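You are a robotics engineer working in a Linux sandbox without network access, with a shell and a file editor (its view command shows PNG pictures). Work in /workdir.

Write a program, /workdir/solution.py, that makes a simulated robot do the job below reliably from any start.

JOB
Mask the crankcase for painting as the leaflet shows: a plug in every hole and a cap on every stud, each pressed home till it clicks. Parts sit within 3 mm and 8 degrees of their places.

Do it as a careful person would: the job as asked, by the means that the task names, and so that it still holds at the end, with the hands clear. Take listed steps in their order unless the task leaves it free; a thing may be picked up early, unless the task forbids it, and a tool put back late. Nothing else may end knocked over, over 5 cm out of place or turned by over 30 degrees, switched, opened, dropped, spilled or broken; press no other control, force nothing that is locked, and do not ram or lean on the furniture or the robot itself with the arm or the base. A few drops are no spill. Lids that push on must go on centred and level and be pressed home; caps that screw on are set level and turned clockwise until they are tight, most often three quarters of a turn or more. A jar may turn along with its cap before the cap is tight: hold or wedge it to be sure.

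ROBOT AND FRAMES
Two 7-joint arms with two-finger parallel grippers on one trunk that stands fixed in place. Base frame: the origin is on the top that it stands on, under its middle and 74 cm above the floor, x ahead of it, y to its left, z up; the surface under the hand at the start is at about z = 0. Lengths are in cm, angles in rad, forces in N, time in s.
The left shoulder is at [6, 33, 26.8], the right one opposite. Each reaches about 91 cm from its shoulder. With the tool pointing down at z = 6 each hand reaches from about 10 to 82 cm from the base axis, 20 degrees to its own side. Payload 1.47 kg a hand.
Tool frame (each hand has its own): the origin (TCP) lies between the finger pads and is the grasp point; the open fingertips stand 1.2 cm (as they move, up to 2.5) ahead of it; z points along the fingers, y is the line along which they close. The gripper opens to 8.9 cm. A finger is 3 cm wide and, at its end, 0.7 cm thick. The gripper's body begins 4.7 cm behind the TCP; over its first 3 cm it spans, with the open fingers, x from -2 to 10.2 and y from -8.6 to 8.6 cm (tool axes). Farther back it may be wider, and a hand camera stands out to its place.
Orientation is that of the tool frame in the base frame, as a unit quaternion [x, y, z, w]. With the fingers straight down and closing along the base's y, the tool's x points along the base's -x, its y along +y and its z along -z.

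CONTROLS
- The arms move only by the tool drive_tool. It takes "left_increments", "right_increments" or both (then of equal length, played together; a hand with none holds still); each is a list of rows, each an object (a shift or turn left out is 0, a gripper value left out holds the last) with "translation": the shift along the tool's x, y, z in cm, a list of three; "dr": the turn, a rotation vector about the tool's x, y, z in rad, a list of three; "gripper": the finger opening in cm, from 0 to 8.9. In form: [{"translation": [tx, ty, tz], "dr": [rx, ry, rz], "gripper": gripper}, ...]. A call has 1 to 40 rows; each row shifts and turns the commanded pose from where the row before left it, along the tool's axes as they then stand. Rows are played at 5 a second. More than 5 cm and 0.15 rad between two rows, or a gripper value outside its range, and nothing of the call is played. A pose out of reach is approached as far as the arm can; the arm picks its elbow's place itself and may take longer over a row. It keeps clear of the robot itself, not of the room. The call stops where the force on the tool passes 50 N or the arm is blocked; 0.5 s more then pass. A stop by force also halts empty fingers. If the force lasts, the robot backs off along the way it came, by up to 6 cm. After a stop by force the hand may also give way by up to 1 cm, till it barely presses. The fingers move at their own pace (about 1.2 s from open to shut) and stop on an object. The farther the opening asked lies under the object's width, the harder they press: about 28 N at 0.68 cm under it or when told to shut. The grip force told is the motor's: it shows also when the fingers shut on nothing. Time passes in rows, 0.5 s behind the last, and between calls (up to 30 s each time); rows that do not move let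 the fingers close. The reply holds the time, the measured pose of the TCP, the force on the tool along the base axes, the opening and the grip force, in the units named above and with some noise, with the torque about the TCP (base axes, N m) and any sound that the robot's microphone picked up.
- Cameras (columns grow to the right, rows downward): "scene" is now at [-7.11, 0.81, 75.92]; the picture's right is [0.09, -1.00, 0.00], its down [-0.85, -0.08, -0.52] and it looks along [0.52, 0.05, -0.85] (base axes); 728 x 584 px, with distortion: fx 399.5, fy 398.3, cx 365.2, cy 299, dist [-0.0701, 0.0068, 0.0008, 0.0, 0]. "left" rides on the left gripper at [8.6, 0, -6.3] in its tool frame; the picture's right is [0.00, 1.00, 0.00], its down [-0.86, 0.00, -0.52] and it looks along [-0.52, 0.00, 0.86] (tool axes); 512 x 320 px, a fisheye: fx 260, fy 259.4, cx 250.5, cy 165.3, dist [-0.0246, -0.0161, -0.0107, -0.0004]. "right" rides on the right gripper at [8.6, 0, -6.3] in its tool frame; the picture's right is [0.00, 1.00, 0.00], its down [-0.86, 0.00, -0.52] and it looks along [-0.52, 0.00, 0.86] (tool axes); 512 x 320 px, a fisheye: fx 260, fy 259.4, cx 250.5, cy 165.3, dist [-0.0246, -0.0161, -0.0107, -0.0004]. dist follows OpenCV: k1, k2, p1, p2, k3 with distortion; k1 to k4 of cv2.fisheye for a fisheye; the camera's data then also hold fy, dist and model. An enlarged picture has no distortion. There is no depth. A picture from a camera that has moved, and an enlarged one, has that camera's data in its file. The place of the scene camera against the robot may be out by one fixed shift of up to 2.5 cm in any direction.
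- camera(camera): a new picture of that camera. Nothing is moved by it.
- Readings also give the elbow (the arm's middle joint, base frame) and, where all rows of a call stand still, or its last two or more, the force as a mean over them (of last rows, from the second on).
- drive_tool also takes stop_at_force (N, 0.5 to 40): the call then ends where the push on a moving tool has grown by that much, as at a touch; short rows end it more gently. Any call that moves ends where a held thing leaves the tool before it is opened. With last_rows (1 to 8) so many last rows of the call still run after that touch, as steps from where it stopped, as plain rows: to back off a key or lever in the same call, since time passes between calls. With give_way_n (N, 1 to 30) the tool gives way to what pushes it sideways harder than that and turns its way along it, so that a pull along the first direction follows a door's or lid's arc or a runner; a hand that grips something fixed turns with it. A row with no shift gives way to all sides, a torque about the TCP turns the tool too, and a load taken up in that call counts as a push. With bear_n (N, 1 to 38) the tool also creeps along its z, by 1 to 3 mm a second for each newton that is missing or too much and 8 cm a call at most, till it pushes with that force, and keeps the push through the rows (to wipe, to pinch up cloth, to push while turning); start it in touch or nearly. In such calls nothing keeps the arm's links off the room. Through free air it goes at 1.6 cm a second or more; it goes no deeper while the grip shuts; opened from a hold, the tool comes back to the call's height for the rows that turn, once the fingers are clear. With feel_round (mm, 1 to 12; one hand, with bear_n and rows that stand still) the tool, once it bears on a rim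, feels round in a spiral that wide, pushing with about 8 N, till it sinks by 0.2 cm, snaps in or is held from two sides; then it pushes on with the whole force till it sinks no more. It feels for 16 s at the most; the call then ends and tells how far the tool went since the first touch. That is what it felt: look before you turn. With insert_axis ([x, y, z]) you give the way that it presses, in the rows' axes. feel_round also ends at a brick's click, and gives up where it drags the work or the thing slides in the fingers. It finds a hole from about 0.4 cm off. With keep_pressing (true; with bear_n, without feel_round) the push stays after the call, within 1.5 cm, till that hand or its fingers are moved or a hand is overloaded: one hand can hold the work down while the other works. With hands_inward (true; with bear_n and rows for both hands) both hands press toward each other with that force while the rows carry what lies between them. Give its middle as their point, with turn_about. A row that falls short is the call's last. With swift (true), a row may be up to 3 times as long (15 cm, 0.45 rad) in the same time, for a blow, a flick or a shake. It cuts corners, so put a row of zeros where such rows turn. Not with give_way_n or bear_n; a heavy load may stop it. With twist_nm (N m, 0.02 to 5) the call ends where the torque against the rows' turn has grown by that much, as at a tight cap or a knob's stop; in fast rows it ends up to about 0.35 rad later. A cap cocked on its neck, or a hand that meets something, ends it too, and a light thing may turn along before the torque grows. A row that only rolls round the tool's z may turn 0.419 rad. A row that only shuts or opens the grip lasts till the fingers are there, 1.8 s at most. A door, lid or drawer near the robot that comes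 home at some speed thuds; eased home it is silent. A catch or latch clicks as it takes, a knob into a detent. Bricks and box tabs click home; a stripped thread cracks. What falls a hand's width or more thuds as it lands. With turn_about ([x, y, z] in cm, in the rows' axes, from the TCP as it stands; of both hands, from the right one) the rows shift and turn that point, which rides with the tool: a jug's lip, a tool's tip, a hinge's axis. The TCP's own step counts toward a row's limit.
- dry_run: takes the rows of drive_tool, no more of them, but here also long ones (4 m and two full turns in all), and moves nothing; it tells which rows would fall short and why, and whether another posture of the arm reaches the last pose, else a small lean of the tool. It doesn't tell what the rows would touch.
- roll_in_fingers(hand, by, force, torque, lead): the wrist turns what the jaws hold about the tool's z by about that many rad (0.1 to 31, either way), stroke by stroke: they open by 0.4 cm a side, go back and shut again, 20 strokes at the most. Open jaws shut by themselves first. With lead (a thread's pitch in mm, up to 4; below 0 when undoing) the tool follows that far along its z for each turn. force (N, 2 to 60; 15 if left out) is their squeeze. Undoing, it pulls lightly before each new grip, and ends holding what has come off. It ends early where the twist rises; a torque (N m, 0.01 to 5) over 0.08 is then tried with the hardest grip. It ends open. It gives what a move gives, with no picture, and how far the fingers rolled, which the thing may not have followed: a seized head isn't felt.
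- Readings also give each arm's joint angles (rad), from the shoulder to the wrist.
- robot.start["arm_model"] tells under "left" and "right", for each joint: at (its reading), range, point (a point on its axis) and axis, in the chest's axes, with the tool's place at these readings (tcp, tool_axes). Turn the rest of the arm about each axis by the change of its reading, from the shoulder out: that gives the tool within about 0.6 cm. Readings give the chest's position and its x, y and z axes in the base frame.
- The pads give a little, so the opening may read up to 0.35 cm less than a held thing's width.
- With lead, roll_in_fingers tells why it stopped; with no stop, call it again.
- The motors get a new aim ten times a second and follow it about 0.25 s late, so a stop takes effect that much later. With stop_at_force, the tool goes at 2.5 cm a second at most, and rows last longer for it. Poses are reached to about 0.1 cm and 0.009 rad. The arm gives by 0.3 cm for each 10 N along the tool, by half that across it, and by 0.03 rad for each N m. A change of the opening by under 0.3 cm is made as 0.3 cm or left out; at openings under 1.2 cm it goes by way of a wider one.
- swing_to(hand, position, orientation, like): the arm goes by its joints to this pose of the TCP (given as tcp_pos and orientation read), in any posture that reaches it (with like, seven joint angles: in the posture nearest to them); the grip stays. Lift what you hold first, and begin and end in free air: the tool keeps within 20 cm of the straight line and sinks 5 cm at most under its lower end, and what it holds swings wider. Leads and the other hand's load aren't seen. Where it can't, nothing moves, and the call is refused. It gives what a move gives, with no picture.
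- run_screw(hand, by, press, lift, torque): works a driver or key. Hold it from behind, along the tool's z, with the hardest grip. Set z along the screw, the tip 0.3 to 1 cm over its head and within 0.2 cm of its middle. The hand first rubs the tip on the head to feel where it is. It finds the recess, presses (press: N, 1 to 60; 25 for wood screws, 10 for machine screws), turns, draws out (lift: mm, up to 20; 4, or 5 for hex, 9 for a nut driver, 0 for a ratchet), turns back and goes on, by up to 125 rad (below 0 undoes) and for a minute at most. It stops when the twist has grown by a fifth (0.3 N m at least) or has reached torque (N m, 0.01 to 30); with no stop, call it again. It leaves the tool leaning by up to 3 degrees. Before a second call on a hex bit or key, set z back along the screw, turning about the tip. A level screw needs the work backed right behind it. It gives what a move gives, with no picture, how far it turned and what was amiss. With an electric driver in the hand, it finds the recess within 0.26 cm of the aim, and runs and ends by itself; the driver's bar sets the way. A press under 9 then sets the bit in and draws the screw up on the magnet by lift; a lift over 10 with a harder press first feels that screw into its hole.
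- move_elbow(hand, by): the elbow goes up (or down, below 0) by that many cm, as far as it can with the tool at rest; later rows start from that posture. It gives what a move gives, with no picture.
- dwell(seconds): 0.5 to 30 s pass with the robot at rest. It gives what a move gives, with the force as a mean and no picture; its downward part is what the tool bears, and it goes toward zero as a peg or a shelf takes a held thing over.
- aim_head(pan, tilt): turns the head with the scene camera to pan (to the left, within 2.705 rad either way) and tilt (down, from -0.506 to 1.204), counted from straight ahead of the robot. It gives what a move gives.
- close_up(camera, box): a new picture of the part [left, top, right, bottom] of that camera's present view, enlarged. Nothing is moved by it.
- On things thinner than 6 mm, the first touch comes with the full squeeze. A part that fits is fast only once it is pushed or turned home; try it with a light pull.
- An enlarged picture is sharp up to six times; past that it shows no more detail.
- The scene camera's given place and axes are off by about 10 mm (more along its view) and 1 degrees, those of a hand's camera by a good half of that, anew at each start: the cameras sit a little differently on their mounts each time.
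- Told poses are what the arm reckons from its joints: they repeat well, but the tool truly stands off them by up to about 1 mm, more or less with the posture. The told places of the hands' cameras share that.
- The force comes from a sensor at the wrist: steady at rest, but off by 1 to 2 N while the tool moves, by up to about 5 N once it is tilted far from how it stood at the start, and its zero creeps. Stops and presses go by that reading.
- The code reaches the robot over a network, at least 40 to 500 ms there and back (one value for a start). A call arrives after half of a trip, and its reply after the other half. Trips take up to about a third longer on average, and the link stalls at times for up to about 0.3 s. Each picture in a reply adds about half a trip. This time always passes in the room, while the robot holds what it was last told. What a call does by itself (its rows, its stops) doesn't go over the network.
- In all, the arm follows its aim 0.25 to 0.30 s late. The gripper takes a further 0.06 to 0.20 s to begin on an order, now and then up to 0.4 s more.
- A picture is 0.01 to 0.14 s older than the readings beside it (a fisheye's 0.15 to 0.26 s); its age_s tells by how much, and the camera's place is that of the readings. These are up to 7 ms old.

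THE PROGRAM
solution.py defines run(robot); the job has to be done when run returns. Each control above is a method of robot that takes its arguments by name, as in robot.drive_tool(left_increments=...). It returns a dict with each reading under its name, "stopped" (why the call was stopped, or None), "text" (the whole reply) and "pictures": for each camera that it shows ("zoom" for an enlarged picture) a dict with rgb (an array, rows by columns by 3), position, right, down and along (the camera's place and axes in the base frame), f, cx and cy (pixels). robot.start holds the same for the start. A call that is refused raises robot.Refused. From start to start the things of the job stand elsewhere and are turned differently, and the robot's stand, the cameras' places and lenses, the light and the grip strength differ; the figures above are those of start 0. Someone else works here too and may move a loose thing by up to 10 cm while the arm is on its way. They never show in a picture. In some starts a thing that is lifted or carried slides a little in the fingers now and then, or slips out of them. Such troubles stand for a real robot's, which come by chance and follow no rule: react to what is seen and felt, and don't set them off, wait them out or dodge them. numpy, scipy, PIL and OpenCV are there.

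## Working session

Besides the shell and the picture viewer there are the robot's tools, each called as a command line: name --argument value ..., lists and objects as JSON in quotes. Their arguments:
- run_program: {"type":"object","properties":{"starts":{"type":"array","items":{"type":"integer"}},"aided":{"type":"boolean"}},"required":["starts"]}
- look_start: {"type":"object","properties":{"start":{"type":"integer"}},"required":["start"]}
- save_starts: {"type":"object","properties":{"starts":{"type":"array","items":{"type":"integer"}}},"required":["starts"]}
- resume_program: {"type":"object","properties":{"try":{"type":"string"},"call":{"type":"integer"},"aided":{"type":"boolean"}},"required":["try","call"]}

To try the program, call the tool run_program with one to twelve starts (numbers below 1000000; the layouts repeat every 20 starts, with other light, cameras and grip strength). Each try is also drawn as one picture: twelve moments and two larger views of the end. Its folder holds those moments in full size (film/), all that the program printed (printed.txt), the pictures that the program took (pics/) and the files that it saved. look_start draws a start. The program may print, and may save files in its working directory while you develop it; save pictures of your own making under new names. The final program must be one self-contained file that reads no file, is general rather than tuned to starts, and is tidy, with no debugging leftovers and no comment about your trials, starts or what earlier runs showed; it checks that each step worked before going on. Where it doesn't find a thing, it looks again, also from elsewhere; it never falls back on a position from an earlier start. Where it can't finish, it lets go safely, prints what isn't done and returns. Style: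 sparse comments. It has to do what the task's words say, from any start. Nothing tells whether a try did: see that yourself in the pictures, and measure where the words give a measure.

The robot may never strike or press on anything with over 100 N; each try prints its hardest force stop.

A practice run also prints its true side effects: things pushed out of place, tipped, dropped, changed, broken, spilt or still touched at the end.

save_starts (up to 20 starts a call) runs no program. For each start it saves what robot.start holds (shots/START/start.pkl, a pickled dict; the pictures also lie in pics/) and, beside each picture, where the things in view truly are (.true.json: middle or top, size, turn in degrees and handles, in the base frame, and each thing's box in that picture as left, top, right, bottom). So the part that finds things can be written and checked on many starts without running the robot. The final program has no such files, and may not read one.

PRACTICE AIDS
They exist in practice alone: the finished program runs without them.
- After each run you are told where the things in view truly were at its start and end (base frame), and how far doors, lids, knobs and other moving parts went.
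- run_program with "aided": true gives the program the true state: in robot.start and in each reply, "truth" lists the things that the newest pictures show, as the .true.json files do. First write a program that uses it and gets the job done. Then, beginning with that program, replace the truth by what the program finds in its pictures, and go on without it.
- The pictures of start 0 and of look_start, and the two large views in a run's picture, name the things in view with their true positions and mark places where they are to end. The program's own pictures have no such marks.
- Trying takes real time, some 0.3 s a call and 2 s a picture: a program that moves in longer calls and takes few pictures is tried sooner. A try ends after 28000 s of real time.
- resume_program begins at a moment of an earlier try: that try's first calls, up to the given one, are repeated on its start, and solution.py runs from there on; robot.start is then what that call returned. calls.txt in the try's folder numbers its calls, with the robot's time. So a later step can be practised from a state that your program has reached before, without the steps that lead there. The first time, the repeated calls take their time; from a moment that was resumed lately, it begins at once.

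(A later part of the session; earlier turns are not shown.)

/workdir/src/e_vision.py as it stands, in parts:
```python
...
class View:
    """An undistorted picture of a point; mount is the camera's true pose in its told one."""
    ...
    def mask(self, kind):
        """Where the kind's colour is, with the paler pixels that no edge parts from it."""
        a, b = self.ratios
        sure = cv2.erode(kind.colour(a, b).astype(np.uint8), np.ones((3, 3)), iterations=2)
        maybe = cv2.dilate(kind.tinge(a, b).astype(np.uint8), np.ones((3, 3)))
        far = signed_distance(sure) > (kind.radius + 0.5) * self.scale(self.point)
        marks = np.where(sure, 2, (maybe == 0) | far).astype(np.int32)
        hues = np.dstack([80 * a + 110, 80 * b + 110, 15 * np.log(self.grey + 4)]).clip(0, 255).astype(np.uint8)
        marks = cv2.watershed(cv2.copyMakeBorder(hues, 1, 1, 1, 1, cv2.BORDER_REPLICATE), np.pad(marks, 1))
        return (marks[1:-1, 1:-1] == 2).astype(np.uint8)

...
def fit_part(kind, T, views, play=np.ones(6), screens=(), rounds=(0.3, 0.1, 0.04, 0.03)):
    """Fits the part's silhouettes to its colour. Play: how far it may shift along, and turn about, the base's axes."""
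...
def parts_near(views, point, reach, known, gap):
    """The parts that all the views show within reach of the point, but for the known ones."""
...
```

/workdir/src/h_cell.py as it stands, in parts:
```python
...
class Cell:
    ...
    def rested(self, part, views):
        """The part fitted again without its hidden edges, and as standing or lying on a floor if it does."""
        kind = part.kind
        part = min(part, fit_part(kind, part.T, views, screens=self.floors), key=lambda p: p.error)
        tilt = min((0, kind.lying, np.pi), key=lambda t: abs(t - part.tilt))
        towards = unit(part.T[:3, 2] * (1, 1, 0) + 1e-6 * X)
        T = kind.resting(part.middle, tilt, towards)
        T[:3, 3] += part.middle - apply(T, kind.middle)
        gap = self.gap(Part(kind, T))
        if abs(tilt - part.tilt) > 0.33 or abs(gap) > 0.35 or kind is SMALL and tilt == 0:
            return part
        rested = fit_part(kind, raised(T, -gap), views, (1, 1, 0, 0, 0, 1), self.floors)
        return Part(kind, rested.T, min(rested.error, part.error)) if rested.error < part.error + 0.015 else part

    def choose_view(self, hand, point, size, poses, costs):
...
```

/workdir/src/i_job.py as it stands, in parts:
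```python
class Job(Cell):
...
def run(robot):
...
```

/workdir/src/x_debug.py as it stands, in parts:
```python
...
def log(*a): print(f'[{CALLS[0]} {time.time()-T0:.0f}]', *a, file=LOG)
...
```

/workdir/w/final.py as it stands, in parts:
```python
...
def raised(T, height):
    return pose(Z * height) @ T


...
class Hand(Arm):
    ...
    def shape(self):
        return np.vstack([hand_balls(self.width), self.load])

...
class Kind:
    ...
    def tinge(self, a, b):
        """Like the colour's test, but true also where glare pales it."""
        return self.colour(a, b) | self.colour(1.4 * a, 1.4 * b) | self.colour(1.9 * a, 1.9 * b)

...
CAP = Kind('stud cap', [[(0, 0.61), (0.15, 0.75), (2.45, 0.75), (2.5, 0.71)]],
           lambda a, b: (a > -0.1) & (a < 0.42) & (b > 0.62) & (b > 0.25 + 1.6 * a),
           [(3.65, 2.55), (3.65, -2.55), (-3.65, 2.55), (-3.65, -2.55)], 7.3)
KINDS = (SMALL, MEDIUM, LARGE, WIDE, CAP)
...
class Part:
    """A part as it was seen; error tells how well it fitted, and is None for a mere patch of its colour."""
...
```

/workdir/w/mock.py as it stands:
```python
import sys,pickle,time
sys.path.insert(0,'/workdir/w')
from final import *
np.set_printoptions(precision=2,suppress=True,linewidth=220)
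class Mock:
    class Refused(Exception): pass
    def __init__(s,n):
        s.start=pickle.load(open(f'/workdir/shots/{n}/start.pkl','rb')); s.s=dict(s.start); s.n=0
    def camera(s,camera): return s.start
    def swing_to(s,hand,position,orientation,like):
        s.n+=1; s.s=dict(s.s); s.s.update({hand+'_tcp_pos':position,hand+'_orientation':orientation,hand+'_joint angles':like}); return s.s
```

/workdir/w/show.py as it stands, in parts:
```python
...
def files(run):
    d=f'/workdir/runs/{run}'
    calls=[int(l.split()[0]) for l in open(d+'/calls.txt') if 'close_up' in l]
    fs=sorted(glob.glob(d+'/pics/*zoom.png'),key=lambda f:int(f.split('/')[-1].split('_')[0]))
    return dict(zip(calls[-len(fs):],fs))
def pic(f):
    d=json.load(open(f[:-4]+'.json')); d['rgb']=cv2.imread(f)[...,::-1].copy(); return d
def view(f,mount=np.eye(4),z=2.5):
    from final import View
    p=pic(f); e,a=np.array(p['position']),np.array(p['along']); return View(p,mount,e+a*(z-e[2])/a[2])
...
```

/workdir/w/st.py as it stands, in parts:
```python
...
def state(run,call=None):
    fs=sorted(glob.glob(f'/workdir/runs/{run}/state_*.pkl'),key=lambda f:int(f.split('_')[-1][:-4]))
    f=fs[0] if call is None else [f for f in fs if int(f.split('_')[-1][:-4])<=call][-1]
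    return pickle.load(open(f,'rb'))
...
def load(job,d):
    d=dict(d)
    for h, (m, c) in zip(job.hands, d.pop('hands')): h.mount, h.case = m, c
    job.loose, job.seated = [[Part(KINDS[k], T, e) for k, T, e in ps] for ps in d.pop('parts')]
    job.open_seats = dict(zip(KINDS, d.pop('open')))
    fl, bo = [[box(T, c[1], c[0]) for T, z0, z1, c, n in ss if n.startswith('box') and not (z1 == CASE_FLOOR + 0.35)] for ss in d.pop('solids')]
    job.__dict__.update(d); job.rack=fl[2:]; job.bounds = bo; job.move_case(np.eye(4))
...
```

```bash
cd /workdir; ls; cat src/dev.sh src/mk.sh; cat src/x_debug.py; cat src/f_grasp.py src/g_station.py
```

```text
__pycache__
pics
runs
shots
solution.py
src
start0
w
#!/bin/bash
cd /workdir/src; cat a_geom.py b_arm.py c_motion.py d_things.py e_vision.py f_grasp.py g_station.py h_cell.py i_job.py > ../w/final.py
cat ../w/final.py x_debug.py > ../solution.py; python3 -m py_compile ../solution.py
#!/bin/bash
cd /workdir/src; cat "$@" > ../solution.py


# ---- development only
import time, pickle, os, traceback
np.set_printoptions(precision=2, suppress=True, linewidth=250)
LOG = open('log.txt', 'w', buffering=1); T0 = time.time(); CALLS = [0]; TRUTH = [[]]; VIEWS = []
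def log(*a): print(f'[{CALLS[0]} {time.time()-T0:.0f}]', *a, file=LOG)
def pdesc(p):
    if p is None: return 'None'
    a = p.T[:3, 2]
    s = f'{p.kind.name} {p.middle} tilt {np.degrees(p.tilt):.0f} az {np.degrees(np.arctan2(a[1], a[0])):.0f} e {p.error if p.error is None else round(p.error,3)}'
    ts = [t for t in TRUTH[0] if t['name'] == p.kind.name]
    if ts:
        t = min(ts, key=lambda t: np.linalg.norm(t['centre'] - p.middle))
        s += f' | dtrue {p.middle - t["centre"]} tilt {t.get("tilt")}'
    return s
def odesc(o):
    a = o.G[:3, 2]
    return f'cost {o.cost:.2f} ang {np.degrees(np.arctan2(a[0], a[2])):.0f} G {o.G[:3,3]} w {o.width:.1f}/{o.opening:.1f} tool {o.tool[:3,3]} z {o.tool[:3,2]} q {o.q}'
class Proxy:
    def __init__(s, r): s.r = r; s.start = r.start; s.Refused = r.Refused
    def __getattr__(s, n):
        f = getattr(s.r, n)
        def g(**k):
            CALLS[0] += 1
            try: r = f(**k)
            except s.Refused as e: log('REFUSED', n, e); raise
            t = r.get('truth')
            if t and n == 'close_up': TRUTH[0] = t if isinstance(t, list) else t['things']
            heard = [l for l in r['text'].split('\n') if l and not l.startswith(('stopped in', 'stops so far', 'left j', 'right j', 'left_', 'right_', 'chest', 'head', 'clock', 'truth', 'zoom', 'picture'))] if n in ('drive_tool', 'swing_to', 'dwell') else []
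            if n == 'drive_tool':
                h = 'left' if 'left_increments' in k else 'right'
                log('  drive', h[0], len(k[h + '_increments']), {a: b for a, b in k.items() if 'incr' not in a and a != 'insert_axis'}, np.array(r[h + '_tcp_pos']), 'F', np.array(r[h + '_ft_force']), 'w', r[h + '_grip_width'], r[h + '_grasp_force'], (r['stopped'] or '')[:75], heard or '')
            elif r.get('stopped') or heard: log('  ', n, r['stopped'], heard)
            return r
        return g
def wrap(cls, name, pre=None, post=None):
    f = getattr(cls, name)
    def g(s, *a, **k):
        t = time.process_time()
        if pre: pre(s, *a)
        try: r = f(s, *a, **k)
        except Trouble as e: log(name, 'TROUBLE', e); raise
        if post: post(s, r, time.process_time() - t, *a)
        return r
    setattr(cls, name, g)
def save(job, *a):
    d = {k: v for k, v in job.__dict__.items() if k in ('case', 'board', 'half', 'leaflet', 'mount', 'lens', 'stages', 'setbacks', 'blanks')}
    d['hands'] = [(h.mount, h.case) for h in job.hands]
    d['parts'] = [[(KINDS.index(p.kind), p.T, p.error) for p in ps] for ps in (job.loose, job.seated)]
    d['open'] = [job.open_seats[k] for k in KINDS]
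    d['solids'] = [[(s.T, s.z0, s.z1, [c.cell_contents for c in s.plan.__closure__ or ()], s.plan.__qualname__) for s in ss] for ss in (job.floors, job.bounds)]
    pickle.dump(d, open(f'state_{CALLS[0]}.pkl', 'wb'))
def load(job, f):
    d = pickle.load(open(f, 'rb'))
    for h, (m, c) in zip(job.hands, d.pop('hands')): h.mount, h.case = m, c
    job.loose, job.seated = [[Part(KINDS[k], T, e) for k, T, e in ps] for ps in d.pop('parts')]
    job.open_seats = dict(zip(KINDS, d.pop('open')))
    fl, bo = [[box(T, c[1], c[0]) for T, z0, z1, c, n in ss if n.startswith('box') and not (z1 == CASE_FLOOR + 0.35)] for ss in d.pop('solids')]
    job.__dict__.update(d); job.rack = fl[2:]; job.bounds = bo; job.move_case(np.eye(4)); job.last_view = job.overviews()[1]
wrap(Job, 'fill_one', lambda s, k: log('==== fill', k.name, 'clock', s.state['clock']))
wrap(Cell, 'calibrate_hand', None, lambda s, r, t, h: log('calibrated', h.side, h.case[:3, 3], rotvec(h.case) * 100, h.mount[:3, 3], f'{t:.1f}s'))
wrap(Cell, 'set_up', None, lambda s, r, t: log('set up', s.board[:2, 3], s.half, s.mount[:3, 3], s.floors[-1].T[:3, 3], f'{t:.1f}s'))
wrap(Cell, 'survey', None, lambda s, r, t: (save(s), log('survey', f'{t:.1f}s', ' '.join(f'{p.kind.name[:2]}({p.middle[0]:.1f},{p.middle[1]:.1f})' for p in s.loose))))
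wrap(Cell, 'inspect', None, lambda s, r, t, h, k, p: log('inspect', h.side, p, f'{t:.1f}s', pdesc(r), *['\n      ' + pdesc(x) for x in s.loose if x.error is not None and x is not r]))
wrap(Job, 'plan', None, lambda s, r, t, *a: log('plan', 'ROUGH' if a[2].slack > 1 else '', f'{t:.1f}s', *(['\n      ' + odesc(o) for o in r] if r else ['none'])))
wrap(Job, 'slide_plan', None, lambda s, r, t, *a: log('slide plan', f'{t:.1f}s', r and (r[1][:3, 3], r[1][:3, 2], r[2])))
_carry = Job.carry
def carry(s, hand, move, goal):
    _carry(s, hand, move, goal)
    if TRUTH[0] and np.ndim(goal) == 1:
        T = hand.pose @ hand.held.T
        close_up(hand.robot, hand.side, hand.lens, hand.pose @ hand.seat, hand.mount, apply(T, hand.held.kind.middle), 6)
        log('HELD', pdesc(Part(hand.held.kind, T)))
Job.carry = carry
_fc = follow_case
def follow_case(a, b, case):
    r = _fc(a, b, case); d = inverse(case) @ r; log(f'FOLLOW {d[0,3]:.3f} {d[1,3]:.3f} {rotvec(d)[2]*10:.3f}', 'SAME' if r is case else ''); return r
_sc = shows_colour
def shows_colour(v, p):
    r = _sc(v, p)
    if not r: log('MISSING', pdesc(p))
    return r
wrap(Job, 'insert', lambda s, h, w: log('insert level', (w.tool @ w.G @ inverse(h.held.T))[:3, 3]))
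_rw = right_way_round
def right_way_round(cap, view):
    r = _rw(cap, view); mouth = end_on(cap, view.T[:3, 3]) > 0
    circle = np.array([heading(a) for a in np.arange(24) * np.pi / 12])
    i, o = (np.median(sample(view.grey, view.project(apply(cap.T, r * circle + Z * CAP.length * mouth)))) for r in (0.2, 0.57))
    log(f'MOUTH end_on {end_on(cap, view.T[:3, 3]):.2f} ratio {i/o:.2f} flipped {r is not cap}'); return r
wrap(Hand, 'travel', None, lambda s, r, t, *q: log('  travel', s.side[0], s.pose[:3, 3], f'{t:.1f}s'))
_fit = fit_part
def fit_part(kind, T, views, *a, **k):
    r = _fit(kind, T, views, *a, **k)
    if len(views) == 1: log('  single fit', pdesc(r), 'moved', r.middle - apply(T, kind.middle))
    return r
_run = run
def run(robot):
    try:
        if os.path.exists('/workdir/resume.txt'):
            f = open('/workdir/resume.txt').read().strip()
            CALLS[0] = int(f.split('_')[-1][:-4]) - 2
            Job.set_up = lambda s: load(s, f)
            first = pickle.load(open('/workdir/shots/%s/start.pkl' % f.split('start')[1].split('/')[0], 'rb'))
            robot.start = {**first, **robot.dwell(seconds=0.5), 'pictures': first['pictures'], 'arm_model': first['arm_model']}
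        if os.path.exists('/workdir/hook.py'): exec(open('/workdir/hook.py').read(), globals())
        _run(Proxy(robot))
    except Exception: log(traceback.format_exc()); raise
    log('END')
def leaning(tools):
    """The cost of these poses of the tool for not pointing straight down."""
    tilt, askew = np.arccos(np.clip(-tools[:, 2, 2], -1, 1)), np.abs(tools[:, 2, 1])
    return np.where((tilt < 1.07) & (askew < 0.65), 0.8 * tilt ** 2 + 2.5 * askew, np.inf)


class Grasps:
    """Ways to hold a kind of part: its poses G in the tool frame, the widths held, the costs of poor holds and
    those of putting it down. Slack is how much farther the fingers may shut."""

    def __init__(self, G, width, cost, later, slack=0.5):
        keep = np.isfinite(cost + later)
        self.G, self.width, self.cost, self.later, self.slack = G[keep], width[keep], cost[keep], later[keep], slack


@cache
def true_grasps(kind):
    """The holds in which the part keeps its pose: those to seat it, and those to set it down."""
    angles = np.radians(np.r_[-180:-60:15, -60:60:7.5, 60:180:15])
    rows = []
    for number, piece in enumerate(kind.pieces if kind is not SMALL else kind.pieces[:1]):
        (low, _), (high, radius) = piece.min(0), piece.max(0)
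        tip = fingertip(2 * radius)
        axis = np.linspace(low + 0.1, high, 30)[:, None] * Z
        spots = (0.35, 0.75, 1.25)[:2 + (kind in (SMALL, CAP))] if number == 0 else [(low + high) / 2]
        holds = [pose((x, 0, tip - depth), Y * angle) @ pose(-Z * at)
                 for angle, x, depth, at in grid(angles, (-1.2, -0.9, -0.5, 0, 0.5, 0.9, 1.2), (0.25, 0.4, 0.55, 0.8), spots)]
        # A lying part is taken with a corner of the pads, which reaches below its axis.
        holds += [pose((-PAD, 0, tip), Y * angle) @ pose((depth, 0, -at))
                  for angle, depth, at in grid(np.radians([30, 37.5, 45, 52.5]), radius - np.array([0.16, 0.28]),
                                               np.arange(0.25, high - 0.5, 0.15)) if number == 0]
        for G in holds:
            line = apply(G, axis)
            inside = np.minimum(PAD - np.abs(line[:, 0]), tip - line[:, 2])
            contact = (inside > 0.05).mean() * (high - low - 0.1)
            cost = 1.5 * max(1.2 - contact, 0) + 4 * max(0.5 - inside.max(), 0) + 0.1 * abs(line[15, 0]) + 2 * (number > 0)
            rows.append((G, 2 * radius, cost, number == 0 and G[2, 2] > 0.6))
    for turn, x, depth in grid((-np.pi / 2, np.pi / 2), (-1.2, -0.7, 0, 0.7, 1.2), (0.3, 0.5)):
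        G = pose((x, 0, fingertip(kind.length) - depth), X * turn) @ pose(-kind.middle)
        rows.append((G, kind.length, 2.5 + 0.3 * abs(x) - depth, False))
    G, width, cost, seats = (np.array(column) for column in zip(*rows))

    # The fingers must miss the part's wider pieces, and the boss or the board that it is brought to.
    gap, boss, rest = np.zeros(len(G)), np.zeros(len(G)), np.full(len(G), np.inf)
    under = kind.seat_height - BOSS_TOP
    for w in np.unique(width):
        same, hand = width == w, hand_balls(w + 0.1, True)
        points = apply(inverse(G[same]), hand[:, :3])
        wider = [s for s, p in zip(kind.solids(np.eye(4)), kind.pieces) if p[:, 1].max() > w / 2 + 0.01]
        gap[same] = clearance(wider if w != kind.length else [], points, hand[:, 3])
        boss[same] = clearance([cylinder(np.eye(4), 1, under, 9), cylinder(np.eye(4), 50, under + 1.5, 9)], points, hand[:, 3])
        for tilt, extra in kind.rests:
            for roll in np.arange(4) * np.pi / 2:
                T = kind.resting(np.zeros(3), tilt, X) @ pose(turn=Z * roll)
                free = (apply(T, points)[..., 2] - hand[:, 3]).min(1) > 0.1
                rest[same] = np.minimum(rest[same], np.where(free, extra + leaning(T @ inverse(G[same])), np.inf))
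    cost = np.where(gap > 0.05, cost + 3 * np.maximum(0.25 - gap, 0), np.inf)
    return Grasps(G, width, cost, np.where(seats & (boss > 0.12), 0, np.inf)), Grasps(G, width, cost, rest)


@cache
def rough_grasps(kind):
    """Holds for tight places, which pinch the part at any slant; it may turn in them."""
    profile = np.vstack([(0, 0), *kind.pieces, (kind.length, 0)])
    profile = np.vstack([np.linspace(a, b, int(np.linalg.norm(b - a) / 0.1) + 2)[1:] for a, b in zip(profile, profile[1:])])
    skin = np.array([r * heading(a) + Z * z for z, r in profile for a in np.arange(32) * np.pi / 16])
    offsets = grid(np.arange(-1.8, 1.9, 0.3), np.arange(-0.3, 0.8, 0.15))
    rows = []
    for skew, angle in np.radians(grid(range(-90, 91, 15), range(0, 360, 15))):
        G = pose(turn=Y * angle) @ pose(turn=X * skew) @ pose(-kind.middle)
        x, y, z = apply(G, skin).T
        width = np.ceil(np.ptp(y) * 5 - 0.01) / 5
        inside = np.minimum(PAD - np.abs(x + offsets[:, :1]), offsets[:, 1:] - z)
        outer, inner = (np.where(inside > m, y, -9).max(1) - np.where(inside > m, y, 9).min(1) for m in (0, 0.2))
        for (aside, depth), span, slope in zip(offsets, inner, outer - inner):
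            if span > 1 and slope < 0.22 and (abs(skew) < 1.5 or angle == 0):
                cost = 6 * slope + 0.5 * (width - span) + abs(np.sin(2 * skew)) + 3 * max(0.4 - min(PAD - abs(aside), depth), 0)
                rows.append((pose((aside, -(y.min() + y.max()) / 2, fingertip(width) - depth)) @ G, width, cost, 0))
    return Grasps(*(np.array(column) for column in zip(*rows)), slack=9)


class Option:
    """A way for a hand to be at a part: the grasp, the tool's pose there and the posture above it."""

    def __init__(self, cost, grasp, G, width, opening, place, tool, q):
        self.cost, self.grasp, self.G, self.width, self.opening = cost, grasp, G, width, opening
        self.place, self.tool, self.q, self.least = place, tool, q, width


def backed_off(tools, distance):
    """The poses moved as nearly upwards as keeps the part between the fingers."""
    y = tools[..., :3, 1]
    moved = tools.copy()
    moved[..., :3, 3] += distance * unit(Z - y * y[..., 2:])
    return moved


def hand_gap(solids, tools, width):
    hand = hand_balls(width, True)
    return clearance(solids, apply(tools, hand[:, :3]), hand[:, 3], 0.6)


def finger_room(solids, tools, width):
    """For each pose of the tool the opening to come with, and a cost for tightness; infinite where it won't go."""
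    free = np.arange(len(tools))
    for way in (0, 0.6, 1.5):
        free = free[hand_gap(solids, backed_off(tools[free], way), width + 0.5 * (way > 0)) > 0.09]
    extras = np.array([1.2, 0.8, 0.5])
    spare = np.array([np.minimum(hand_gap(solids, raised(tools[free], 0.35), width + extra) - 0.35,
                                 4 * (hand_gap(solids, tools[free], width + extra) - 0.08)) for extra in extras])
    losses = np.full((len(extras), len(tools)), np.inf)
    losses[:, free] = np.where(spare > -0.28, 6 * np.maximum(-spare, 0) + np.array([[0], [0.3], [0.9]]), np.inf)
    return width + extras[losses.argmin(0)], losses.min(0)


def arm_room(hand, tools, travel):
    """The postures above these poses of the tool from which it can go down, each with its pose's index and a cost."""
    q, index = hand.postures(raised(backed_off(tools, 2), 2.5))
    if not len(q):
        return []
    low, valid = hand.solve(tools[index], q)
    gaps, change = np.minimum(hand.room(q, hand_balls(3)), hand.room(low, BODY_BALLS) + 0.5), np.abs(low - q).max(1)
    costs = (hand.strain(q, travel) + hand.strain(low, travel)) / 2 + 0.6 * np.maximum(2.5 - gaps, 0) + change
    return [(q[i], index[i], costs[i]) for i in np.flatnonzero(valid & (gaps > 1.1) & (change < 0.7))]


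def options(hand, G, widths, costs, places, place_costs, solids, travel=0.12, count=36):
    """Ways, the best first, to have a part at one of the places in one of the grasps G."""
    rolls = np.array([pose(turn=Z * a) for a in np.arange(24) * np.pi / 12])
    place, roll, grasp = grid(range(len(places)), range(len(rolls)), range(len(G))).T
    tools = (places[:, None, None] @ rolls[:, None] @ inverse(G)).reshape(-1, 4, 4)
    cost, width = costs[grasp] + place_costs[place] + leaning(tools), widths[grasp]
    for w in np.unique(widths):
        same = np.flatnonzero(np.isfinite(cost) & (width == w))
        corners = grid((-1.55, 1.55), (-w / 2 - 0.7, w / 2 + 0.7), [fingertip(w)])
        cost[same[clearance(solids, apply(tools[same], corners), np.zeros(4), 0.2) < 0.09]] = np.inf
    live = np.argsort(cost)[:np.isfinite(cost).sum()]

    # Poses at one place that are turned alike form a group; the arm is tried on the best of each.
    group, opening = np.zeros(len(tools), int), np.zeros(len(tools))
    group[live] = np.unique(np.c_[place[live], (tools[live, :3, 1:3] * 20).round().reshape(-1, 6)], axis=0,
                            return_inverse=True)[1].ravel()
    waiting, found = [], []
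    for chunks_left in range(40)[::-1]:
        chunk, live = live[:400], live[400:]
        for w in np.unique(width[chunk]):
            same = chunk[width[chunk] == w]
            opening[same], loss = finger_room(solids, tools[same], w)
            cost[same] += loss
        waiting += [i for i in chunk if np.isfinite(cost[i])]
        best = sorted({group[i]: i for i in sorted(waiting, key=lambda i: -cost[i])}.values(), key=lambda i: cost[i])
        while best and (len(best) >= count or not len(live) or not chunks_left):
            batch, best = best[:count], best[count:]
            for q, index, extra in arm_room(hand, tools[batch], travel):
                i = batch[index]
                found.append(Option(cost[i] + extra, grasp[i], G[grasp[i]], width[i], opening[i], place[i], tools[i], q))
            live, waiting = live[~np.isin(group[live], group[batch])], best
            if len(found) > 8:
                return sorted(found, key=lambda o: o.cost)
    return sorted(found, key=lambda o: o.cost)
def find_board(views, case):
    """The wooden board under the crankcase: its pose, with x away from the robot, and its half sizes."""
    step = 0.15
    xs, ys = np.arange(6, case[0, 3] + 35, step), np.arange(-65, 55, step) + case[1, 3]
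    warmth = mosaic(views, [v.ratios[0] + v.ratios[1] for v in views], pose(Z * BOARD_TOP), xs, ys)
    away = case_outline(*apply(inverse(case), grid(xs, ys, [0])).T[:2]).reshape(warmth.shape)
    wood, metal = np.nanmedian(warmth[(away > 3) & (away < 7)]), np.nanmedian(warmth[away < -1])
    mask = ((warmth > 0.55 * wood + 0.45 * metal) & (warmth < wood + 0.45) | (away < 3)).astype(np.uint8)
    mask = cv2.morphologyEx(mask, cv2.MORPH_OPEN, cv2.getStructuringElement(cv2.MORPH_ELLIPSE, (21, 21)))
    contour = max(cv2.findContours(mask, cv2.RETR_EXTERNAL, cv2.CHAIN_APPROX_NONE)[0], key=cv2.contourArea)[:, 0]
    edge = np.c_[xs[contour[:, 1]], ys[contour[:, 0]], np.zeros(len(contour))]
    yaw = (np.radians(cv2.minAreaRect(edge[:, :2].astype(np.float32))[2]) + np.pi / 4) % (np.pi / 2) - np.pi / 4
    local = apply(pose(turn=-Z * yaw), edge)[:, :2]
    low, high = (np.array([np.median(c[np.abs(c - end(c)) < 0.6]) for c in local.T]) for end in (np.min, np.max))
    return pose(turn=Z * yaw) @ pose((*(low + high) / 2, 0)), (high - low + step) / 2


def find_rack(views, case, board, half):
    def over_case(x, y):
        return case_outline(*apply(inverse(case), grid(x, y, [0])).T[:2]).reshape(len(x), len(y)) < 2.5

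    T, score = find_holes(views, RACK_HOLES, RACK_TOP, board[:2, 3], half, 0.2, np.arange(0, np.pi, 0.06), over_case)
    T, score = find_holes(views, RACK_HOLES, RACK_TOP, T[:2, 3], (1, 1), 0.08, rotvec(T)[2] + np.arange(-4, 5) * 0.01)
    return [box(T, (-8.15, -4.15, 0), (8.15, 4.15, RACK_TOP))] if score > 0.15 else []


def find_leaflet(views, board, half):
    """The leaflet, which leans back behind the board."""
    greys = [v.grey for v in views]
    xs, ys = half[0] + np.arange(0.5, 9, 0.1), np.arange(-half[1] - 8, half[1] + 8, 0.15)
    rise = np.gradient(gaussian_filter(np.nanmean(np.log(mosaic(views, greys, board, xs, ys) + 10), 1), 1.5))
    foot = xs[np.argmax(rise > 0.6 * rise.max())]
    T = board @ pose((foot - 0.7, 0, 0), Y * -np.pi / 3)
    flat = np.log(mosaic(views, greys, T, np.arange(1.4, 7.4, 0.2), ys) + 10)
    lines = np.nan_to_num(np.median(np.abs(np.gradient(flat, axis=1)), 0))
    sides = ys[lines > 0.3 * lines.max()]
    face = np.array([(1.9, sides.min(), 0), (31, sides.min(), 0), (31, sides.max(), 0), (1.9, sides.max(), 0)])
    return box(T, (0.55, sides.min() - 0.3, -8), (31, sides.max() + 0.3, 0)), apply(T, face)
```

```bash
cd /workdir; cat w/t22.py; echo ------; cat w/t28.py; echo ------; cat w/show.py; echo -----; cat w/fin.py; grep -n -B6 -A8 "pop" runs/021_start32/log.txt | cut -c1-260 | head -80
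```

```text
from st import *
import re
from multiprocessing import Pool
def job(run):
    F=files(run); L=open(f'/workdir/runs/{run}/log.txt').read(); d=state(run); out=[]
    tr=[(int(m[1]),m[2]) for m in re.finditer(r'\[(\d+) \d+\] +(?:travel|drive) (\w)',L)]
    for m in re.finditer(r'\[(\d+) \d+\] +single fit (\w+ \w+) \[(.*?)\] tilt (\d+) az (-?\d+) e ([\d.]+)',L):
        c=int(m[1]); side=int([h for k,h in tr if k<=c][-1]=='l'); kind=[k for k in KINDS if k.name==m[2]][0]
        mid=np.array(m[3].split(),float); t,az=np.radians([float(m[4]),float(m[5])])
        T=frame(mid,heading(az)*np.sin(t)-Z*np.cos(t),(.3,.7,.2))@pose(-kind.middle)
        v=View(pic(F[c]),d['hands'][side][0],mid); r=fit_part(kind,T,[v],(1,1,0,0,0,1))
        out.append((run,c,kind.name,float(m[6]),round(float(r.error),3),round(float(np.linalg.norm(r.middle-mid)),3)))
    return out
R=sum(Pool(6).map(job,['016_start2','016_start12','016_start3','016_start8','016_start17','016_start18']),[])
print(len(R),np.median([r[3] for r in R]),np.median([r[4] for r in R]))
for r in R:
    if abs(r[3]-r[4])>0.01 or r[5]>0.04: print(r)
------
from st import *
from mock import Mock
from multiprocessing import Pool
import re
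def go(run):
    n=int(run.split('start')[1]); j=Job(Mock(n)); F=files(run); out=[]; side=None; last=None
    L=open(f'/workdir/runs/{run}/log.txt').read().split('\n')
    for i,l in enumerate(L):
        m=re.match(r'\[(\d+) \d+\]\s+travel (.)',l)
        if m: side=m[2]
        m=re.match(r'\[\d+ \d+\] ==== fill (.*) clock',l)
        if m: kind=[k for k in KINDS if k.name==m[1]][0]
        m=re.match(r'\[(\d+) \d+\] inspect (right|left) \[(.*?)\] \S+ [a-z ]+ \[(.*?)\] tilt (\d+) az \S+ e (\S+)(?: \| dtrue \[(.*?)\] tilt (\S+))?',l)
        t=re.match(r'\[(\d+) \d+\] inspect TROUBLE it is not where',l)
        if not (m or t) or kind is CAP: continue
        call=int((m or t)[1]); load(j,state(run,call)); h=j.hands[side=='l']
        cs=[k for k in F if k<=call][-2:]
        if m:
            f=lambda s:np.array(s.split(),float); point=f(m[3]); old=f(m[4]); true=old-f(m[7]) if m[7] else old*np.nan; last=point,true
        elif n==1: point,true=np.array([47.45,-10.76,2.1]),np.array([48.2,-10.8,.7])
        else: continue
        views=[View(pic(F[c]),h.mount,point) for c in cs]
        ps=[p for p in parts_near(views,point,5,j.seated,j.gap) if p.kind is kind]
        if not ps: out.append((run,call,'NONE')); continue
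        p=min(ps,key=lambda p:np.linalg.norm(p.middle-point)); r=j.rested(p,views)
        out.append((run,call,kind.name,float(m[6]) if m else None,p.error,r.error,np.linalg.norm(old-true) if m else None,np.linalg.norm(r.middle-true),m and int(m[5]),np.degrees(r.tilt),m and m[8]))
    return out
if __name__=='__main__':
    R=sum(Pool(2).map(go,['017_start1','017_start12','017_start2','017_start4','017_start10','017_start19'],1),[])
    for r in R:
        if len(r)<4 or r[3] is None or r[5]>0.03 or r[7]>0.15 or abs(r[8]-r[9])>3 or r[6]>0.15: print(*[round(x,3) if isinstance(x,float) else x for x in r])
    G=[r for r in R if len(r)>4 and r[3] is not None]
    print(len(G),'old e',np.mean([r[3] for r in G]),'new',np.mean([r[5] for r in G]),'old d',np.nanmean([r[6] for r in G]),'new',np.nanmean([r[7] for r in G]))
------
import sys,glob,json,numpy as np,cv2
sys.path.insert(0,'/workdir/w')
def files(run):
    d=f'/workdir/runs/{run}'
    calls=[int(l.split()[0]) for l in open(d+'/calls.txt') if 'close_up' in l]
    fs=sorted(glob.glob(d+'/pics/*zoom.png'),key=lambda f:int(f.split('/')[-1].split('_')[0]))
    return dict(zip(calls[-len(fs):],fs))
def pic(f):
    d=json.load(open(f[:-4]+'.json')); d['rgb']=cv2.imread(f)[...,::-1].copy(); return d
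def view(f,mount=np.eye(4),z=2.5):
    from final import View
    p=pic(f); e,a=np.array(p['position']),np.array(p['along']); return View(p,mount,e+a*(z-e[2])/a[2])
def sheet(ims,cols,size,out='/workdir/w/m.png'):
    ims=[cv2.resize(i,(size,size),interpolation=cv2.INTER_AREA) for i in ims]
    while len(ims)%cols: ims.append(ims[0]*0)
    cv2.imwrite(out,np.vstack([np.hstack(ims[i:i+cols]) for i in range(0,len(ims),cols)]))
if __name__=='__main__':
    run,cols,size,kind=sys.argv[1],int(sys.argv[2]),int(sys.argv[3]),int(sys.argv[4]); F=files(run); ims=[]
    for a in sys.argv[5:]:
        back=a.count('-'); c=int(a.strip('-')); c=[k for k in F if k<=c][-1-back]
        im=cv2.imread(F[c])
        if kind>=0:
            from final import View,KINDS
            f=view(F[c]).field(KINDS[kind]); im[np.abs(f)<.7]=(255,255,0)
        cv2.putText(im,str(c),(5,28),0,1,(255,0,255),2); ims.append(im)
    sheet(ims,cols,size)
-----
import sys,glob,os
from show import *
ims=[]
for d in sorted(glob.glob(f'/workdir/runs/{sys.argv[1]}_start*')):
    r=os.path.basename(d); F=files(r); f=F[sorted(F)[-2]]; im=cv2.imread(f); h,w=im.shape[:2]
    im=im[int(h*.2):int(h*.8),int(w*.1):int(w*.7)+0].copy() if len(sys.argv)<3 else im
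    cv2.putText(im,r,(5,22),0,.7,(255,0,255),2); ims.append(im)
sheet(ims,4,420)
368-[504 377]   drive r 3 {'stop_at_force': 6} [26.51 -5.69  8.19] F [0.2 0.3 0. ] w 1.39 27.7  
369-[505 380]   drive r 16 {'stop_at_force': 6} [26.55 -5.66  6.91] F [ 1.2 -0.2  4.8] w 1.39 28.0  
370-[506 380]   drive r 1 {} [26.59 -5.66  6.88] F [-2.1 -0.2 12.7] w 1.39 28.4  
371-[507 381]   drive r 1 {} [26.66 -5.64  6.86] F [-1.  -2.3 18.1] w 1.39 27.9  
372-[508 382]   drive r 1 {} [26.64 -5.68  6.76] F [-1.4 -1.3 20.2] w 1.39 28.6  ['heard: snap']
373-[509 383]   drive r 2 {} [26.63 -5.68  6.76] F [0.4 0.6 0.2] w 1.87 0.0  
374:[510 383]   drive r 2 {} [26.39 -5.82  7.89] F [0.5 0.2 0.1] w 1.87 0.1  ['heard: pop']
375-[511 383]   drive r 2 {} [26.42 -5.8  10.43] F [ 0.4  0.2 -0.1] w 1.87 0.1  ['heard: snap']
376-[513 385]   travel r [ 19.62 -35.05  48.74] 0.0s
377-[516 387] FOLLOW 0.002 0.003 -0.001 
378-[516 387] survey 0.3s st(26.0,-23.8) st(43.2,-18.8) st(45.7,11.3) wi(37.0,-23.5) la(28.4,-35.8) st(39.0,-34.3) la(31.4,-15.7) me(34.5,35.8) me(44.7,33.8)
379-[516 387] ==== fill medium plug clock 849.3
380-[518 389]   travel l [44.69 37.44 11.92] 0.0s
381-[521 391]   travel l [40.66 40.51 10.66] 0.0s
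382-[523 392] inspect left [44.74 33.82  2.1 ] 0.9s medium plug [44.15 33.61  2.6 ] tilt 0 az 0 e 0.02
```

```bash
cd /workdir; cat runs/*/log.txt | grep -o "\['heard[^]]*\]" | sort | uniq -c; cat w/st.py; grep -n "wide" runs/021_start38/log.txt | grep -v survey | cut -c1-200;  grep -n "wide" runs/021_start26/log.txt | grep -v survey | cut -c1-200
```

```text
      1 ['heard: pop']
      9 ['heard: snap', 'stops so far: 3, the hardest at 50 N']
    472 ['heard: snap']
      1 ['heard: thud', 'stopped (right hand): the held thing left the tool; the commanded pose is now the measured one']
import pickle,sys,glob,numpy as np,cv2
sys.path.insert(0,'/workdir/w')
from final import *
from show import files,pic,sheet,view
np.set_printoptions(precision=2, suppress=True, linewidth=250)
def state(run,call=None):
    fs=sorted(glob.glob(f'/workdir/runs/{run}/state_*.pkl'),key=lambda f:int(f.split('_')[-1][:-4]))
    f=fs[0] if call is None else [f for f in fs if int(f.split('_')[-1][:-4])<=call][-1]
    return pickle.load(open(f,'rb'))
def boxes(d):
    return [(T,c[1],c[0]) for ss in d['solids'] for T,z0,z1,c,n in ss if n.startswith('box') and z1 in (BOARD_TOP,RACK_TOP) or n.startswith('box') and z0==-8]
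def load(job,d):
    d=dict(d)
    for h, (m, c) in zip(job.hands, d.pop('hands')): h.mount, h.case = m, c
    job.loose, job.seated = [[Part(KINDS[k], T, e) for k, T, e in ps] for ps in d.pop('parts')]
    job.open_seats = dict(zip(KINDS, d.pop('open')))
    fl, bo = [[box(T, c[1], c[0]) for T, z0, z1, c, n in ss if n.startswith('box') and not (z1 == CASE_FLOOR + 0.35)] for ss in d.pop('solids')]
    job.__dict__.update(d); job.rack=fl[2:]; job.bounds = bo; job.move_case(np.eye(4))
def overlay(run,call,side):
    d=state(run,call); F=files(run); p=pic(F[call]); v=View(p,d['hands'][side][0]); im=p['rgb'][...,::-1].copy()
    for T,lo,hi in boxes(d):
        c=[(lo[0],lo[1]),(hi[0],lo[1]),(hi[0],hi[1]),(lo[0],hi[1]),(lo[0],lo[1])]
        for a,b in zip(c,c[1:]):
            P=apply(T,np.linspace((*a,hi[2]),(*b,hi[2]),400)); P=P[apply(inverse(v.T),P)[:,2]>2]
            for q in v.project(P):
                if v.shows(q): cv2.circle(im,tuple(q.round().astype(int).tolist()),1,(255,255,0),-1)
    cv2.putText(im,f'{call} {v.scale(np.array([*v.T[:2,3],0])+v.T[:3,2]*0):.0f}',(5,28),0,1,(255,0,255),2)
    return im
if __name__=='__main__':
    sheet([overlay('016_start2',210,0),overlay('016_start2',206,0)]+[overlay('016_start12',c,1) for c in (335,344,182,186)],3,520)
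    d=state('016_start2'); print(d['board'],d['half'],boxes(d)[-1])
465:[633 455] ==== fill wide plug clock 987.0
473:[647 468] ==== fill wide plug clock 1009.0
481:[661 477] ==== fill wide plug clock 1028.6
484:[670 482] inspect left [ 30.02 -28.03   2.1 ] 0.9s wide plug [ 30.04 -27.85   2.6 ] tilt 0 az 0 e 0.011
490:[674 484]   single fit wide plug [ 29.95 -27.83   2.6 ] tilt 0 az 0 e 0.005 moved [-0.08  0.02  0.  ]
537:[721 554] ==== fill wide plug clock 1203.7
540:[728 560] inspect right [ 42.19 -42.89   0.9 ] 0.9s wide plug [ 42.05 -42.81   1.52] tilt 3 az -23 e 0.016 
547:[732 563]   single fit wide plug [ 42.1  -42.82   1.52] tilt 3 az -24 e 0.027 moved [ 0.06 -0.01 -0.  ]
562:[747 589] insert TROUBLE the wide plug does not find its seat
563:[747 589] fill_one TROUBLE the wide plug does not find its seat
573:[759 597] ==== fill wide plug clock 1284.0
576:[766 602] inspect right [ 42.26 -42.92   0.9 ] 0.8s wide plug [ 42.12 -42.92   1.55] tilt 4 az 44 e 0.018
582:[770 604]   single fit wide plug [ 42.15 -42.87   1.55] tilt 4 az 43 e 0.03 moved [0.04 0.05 0.  ]
```

```bash
cd /workdir/w; python3 show.py 021_start38 4 380 3 637 642 651 656
```

```text
(no output)
```

View /workdir/w/m.png

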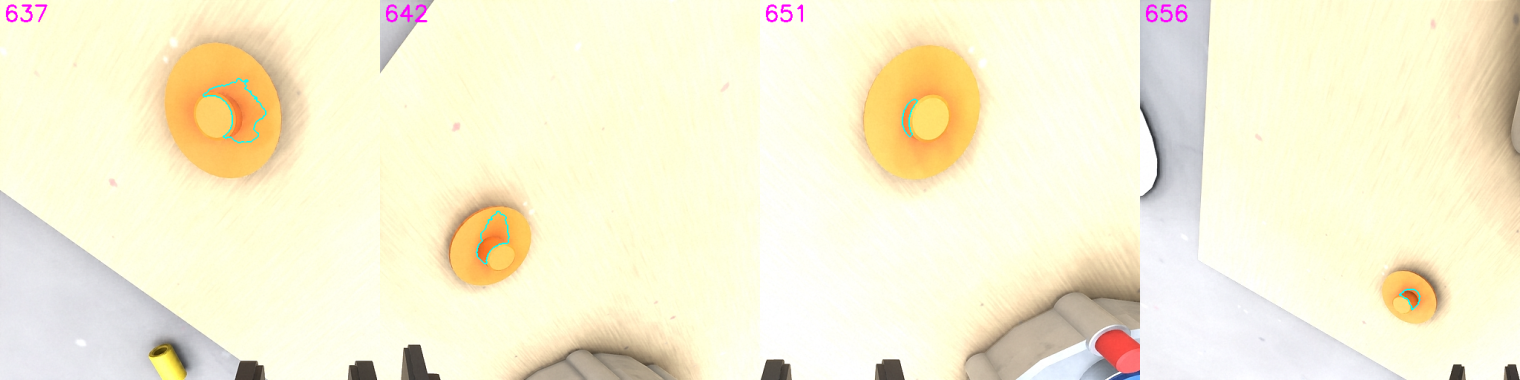

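```bash
cd /workdir/w; cat > t30.py <<'E'
from st import *
F=files('021_start38')
for c,pts in {637:[(215,117),(190,80),(230,165),(255,110),(200,140),(270,90),(290,130),(150,100),(165,358),(172,368),(300,300)],651:[(170,115),(150,70),(130,120),(200,90),(160,160),(350,345),(230,120)]}.items():
    p=pic(F[c]); v=view(F[c]); s=p['rgb'].shape[0]/380
    for x,y in pts:
        x,y=int(x*s),int(y*s); print(c,x,y,p['rgb'][y,x],round(float(v.ratios[0][y,x]),2),round(float(v.ratios[1][y,x]),2))
E
python3 t30.py; cd ..; for r in runs/021_start*; do grep -h "inspect .* wide plug" $r/log.txt | cut -c1-150 | sed "s|^|$r |"; done
```

```text
637 289 157 [254 209 108] 0.19 0.64
637 256 107 [254 193  93] 0.27 0.71
637 309 222 [255 198  99] 0.25 0.68
637 343 148 [254 169  77] 0.4 0.76
637 269 188 [254 182  92] 0.33 0.66
637 363 121 [255 196  93] 0.26 0.72
637 390 175 [231 208 173] 0.11 0.18
637 202 134 [255 245 201] 0.04 0.19
637 222 482 [252 251 102] 0.0 0.87
637 231 495 [255 255  96] 0.01 0.94
637 404 404 [255 255 232] 0.0 0.09
651 229 154 [253 224 112] 0.12 0.67
651 202 94 [255 205  95] 0.21 0.75
651 175 161 [254 208 104] 0.19 0.67
651 269 121 [255 205  94] 0.22 0.77
651 215 215 [253 188  95] 0.29 0.67
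651 471 464 [248  77  69] 1.13 0.1
651 309 161 [255 255 215] -0.0 0.17
runs/021_start20 [627 473] inspect right [ 39.64 -34.67   0.9 ] 0.9s wide plug [ 39.32 -34.59   2.12] tilt 25 az 88 e 0.015
runs/021_start21 [763 521] inspect right [ 44.09 -38.78   2.1 ] 0.8s wide plug [ 44.11 -38.71   2.6 ] tilt 0 az 0 e 0.02
runs/021_start22 [717 521] inspect right [ 37.75 -40.75   0.9 ] 1.0s wide plug [ 37.71 -40.75   1.4 ] tilt 0 az 0 e 0.014 
runs/021_start23 [647 502] inspect right [ 31.48 -39.93   0.9 ] 0.9s wide plug [ 31.12 -39.73   2.05] tilt 23 az 90 e 0.013
runs/021_start24 [615 465] inspect right [ 47.33 -31.28   2.1 ] 0.9s wide plug [ 47.25 -31.18   2.71] tilt 4 az -21 e 0.018
runs/021_start25 [728 509] inspect right [ 42.81 -34.55   2.1 ] 1.1s wide plug [ 42.83 -34.51   2.6 ] tilt 0 az 0 e 0.021 
runs/021_start26 [728 560] inspect right [ 42.19 -42.89   0.9 ] 0.9s wide plug [ 42.05 -42.81   1.52] tilt 3 az -23 e 0.016 
runs/021_start26 [766 602] inspect right [ 42.26 -42.92   0.9 ] 0.8s wide plug [ 42.12 -42.92   1.55] tilt 4 az 44 e 0.018
runs/021_start27 [848 593] inspect right [ 47.32 -35.26   2.1 ] 0.8s wide plug [ 47.33 -35.24   2.72] tilt 4 az -39 e 0.019
runs/021_start29 [702 473] inspect right [ 29.3  -50.14   0.9 ] 1.0s wide plug [ 29.16 -50.01   1.63] tilt 3 az 52 e 0.017
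runs/021_start32 [666 500] inspect right [ 37.   -23.47   2.1 ] 0.9s wide plug [ 37.06 -23.41   2.6 ] tilt 0 az 0 e 0.013
runs/021_start35 [684 475] inspect right [ 42.57 -37.33   2.1 ] 0.9s wide plug [ 42.61 -37.33   2.6 ] tilt 0 az 0 e 0.011
runs/021_start38 [670 482] inspect left [ 30.02 -28.03   2.1 ] 0.9s wide plug [ 30.04 -27.85   2.6 ] tilt 0 az 0 e 0.011
```

```bash
cd /workdir/src; cp -r /workdir/src /workdir/w/src_v3; python3 - <<'E'
import re
def sub(f,a,b):
    s=open(f).read(); assert s.count(a)==1,(f,a,s.count(a)); open(f,'w').write(s.replace(a,b))
sub('e_vision.py',"""        maybe = cv2.dilate(kind.tinge(a, b).astype(np.uint8), np.ones((3, 3)))
""","""        clipped = self.rgb[..., 0] > 244
        maybe = cv2.dilate((kind.tinge(a, b) | clipped & kind.tinge(a + 0.15, b)).astype(np.uint8), np.ones((3, 3)))
""")
sub('h_cell.py',"""        rested = fit_part(kind, raised(T, -gap), views, (1, 1, 0, 0, 0, 1), self.floors)
        return Part(kind, rested.T, min(rested.error, part.error)) if rested.error < part.error + 0.015 else part
""","""        for lift in (0, 1):
            rested = fit_part(kind, raised(T, -gap), views, (1, 1, lift, 0, 0, 1), self.floors)
            if rested.error < part.error + (0.015, 0.006)[lift]:
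                return Part(kind, rested.T, min(rested.error, part.error))
        return part
""")
E
./dev.sh; cd ../w; python3 show.py 021_start38 4 380 3 637 642 651 656; cat > t31.py <<'E'
from st import *
from mock import Mock
from multiprocessing import Pool
import re
def go(run):
    n=int(run.split('start')[1]); j=Job(Mock(n%20)); F=files(run); out=[]; side=None
    L=open(f'/workdir/runs/{run}/log.txt').read().split('\n')
    for i,l in enumerate(L):
        m=re.match(r'\[(\d+) \d+\]\s+travel (.)',l)
        if m: side=m[2]
        m=re.match(r'\[\d+ \d+\] ==== fill (.*) clock',l)
        if m: kind=[k for k in KINDS if k.name==m[1]][0]
        m=re.match(r'\[(\d+) \d+\] inspect (right|left) \[(.*?)\] \S+ [a-z ]+ \[(.*?)\] tilt (\d+) az \S+ e (\S+)',l)
        t=re.match(r'\[(\d+) \d+\] inspect TROUBLE it is not where',l)
        if not (m or t) or kind is CAP or kind.name not in sys.argv[1]: continue
        call=int((m or t)[1]); load(j,state(run,call)); h=j.hands[side=='l']
        cs=[k for k in F if k<=call][-2:]
        if m:
            f=lambda s:np.array(s.split(),float); point=f(m[3]); old=f(m[4])
        elif n==38: point=old=np.array([30.04,-27.85,2.6])
        else: continue
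        views=[View(pic(F[c]),h.mount,point) for c in cs]
        ps=[p for p in parts_near(views,point,5,j.seated,j.gap) if p.kind is kind]
        if not ps: out.append((run,call,'NONE')); continue
        p=min(ps,key=lambda p:np.linalg.norm(p.middle-point)); r=j.rested(p,views)
        out.append((run,call,kind.name,'old e',float(m[6]) if m else None,'free',p.error,'new',r.error,'moved',r.middle-old,'tilt',m and int(m[5]),np.degrees(r.tilt)))
    return out
if __name__=='__main__':
    R=sum(Pool(4).map(go,[d.split('/')[-1] for d in sorted(glob.glob('/workdir/runs/021_start*'))],1),[])
    for r in R:
        if len(r)<4 or r[4] is None or sys.argv[1]=='wide plug' or abs(r[4]-r[8])>0.004 or np.abs(r[10]).max()>0.04 or abs(r[12]-r[13])>1.5: print(*[round(x,3) if isinstance(x,float) else x for x in r])
    print(len(R))
E
python3 t31.py "wide plug"
```

```text
021_start20 627 wide plug old e 0.015 free 0.015 new 0.015 moved [-0. -0. -0.] tilt 25 24.787
021_start21 763 wide plug old e 0.02 free 0.02 new 0.02 moved [ 0. -0.  0.] tilt 0 0.0
021_start22 717 wide plug old e 0.014 free 0.014 new 0.014 moved [-0.  0. -0.] tilt 0 0.0
021_start23 647 wide plug old e 0.013 free 0.013 new 0.013 moved [-0. -0. -0.] tilt 23 23.064
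021_start24 615 wide plug old e 0.018 free 0.018 new 0.018 moved [-0. -0. -0.] tilt 4 3.669
021_start25 728 wide plug old e 0.021 free 0.021 new 0.021 moved [-0. -0.  0.] tilt 0 0.0
021_start26 728 wide plug old e 0.016 free 0.016 new 0.016 moved [-0.  0.  0.] tilt 3 3.318
021_start26 766 wide plug old e 0.018 free 0.018 new 0.018 moved [-0. -0.  0.] tilt 4 3.888
021_start27 848 wide plug old e 0.019 free 0.019 new 0.019 moved [ 0.04 -0.05 -0.04] tilt 4 0.0
021_start29 702 wide plug old e 0.017 free 0.017 new 0.017 moved [0.02 0.01 0.03] tilt 3 0.0
021_start32 666 wide plug old e 0.013 free 0.013 new 0.013 moved [ 0. -0.  0.] tilt 0 0.0
021_start35 684 wide plug old e 0.011 free 0.011 new 0.011 moved [ 0. -0.  0.] tilt 0 0.0
021_start38 642 wide plug old e None free 0.015 new 0.015 moved [-0.03 -0.03  0.11] tilt None 0.0
021_start38 656 wide plug old e None free 0.017 new 0.017 moved [-0.08 -0.02  0.  ] tilt None 0.0
021_start38 670 wide plug old e 0.011 free 0.011 new 0.011 moved [-0. -0.  0.] tilt 0 0.0
15
```

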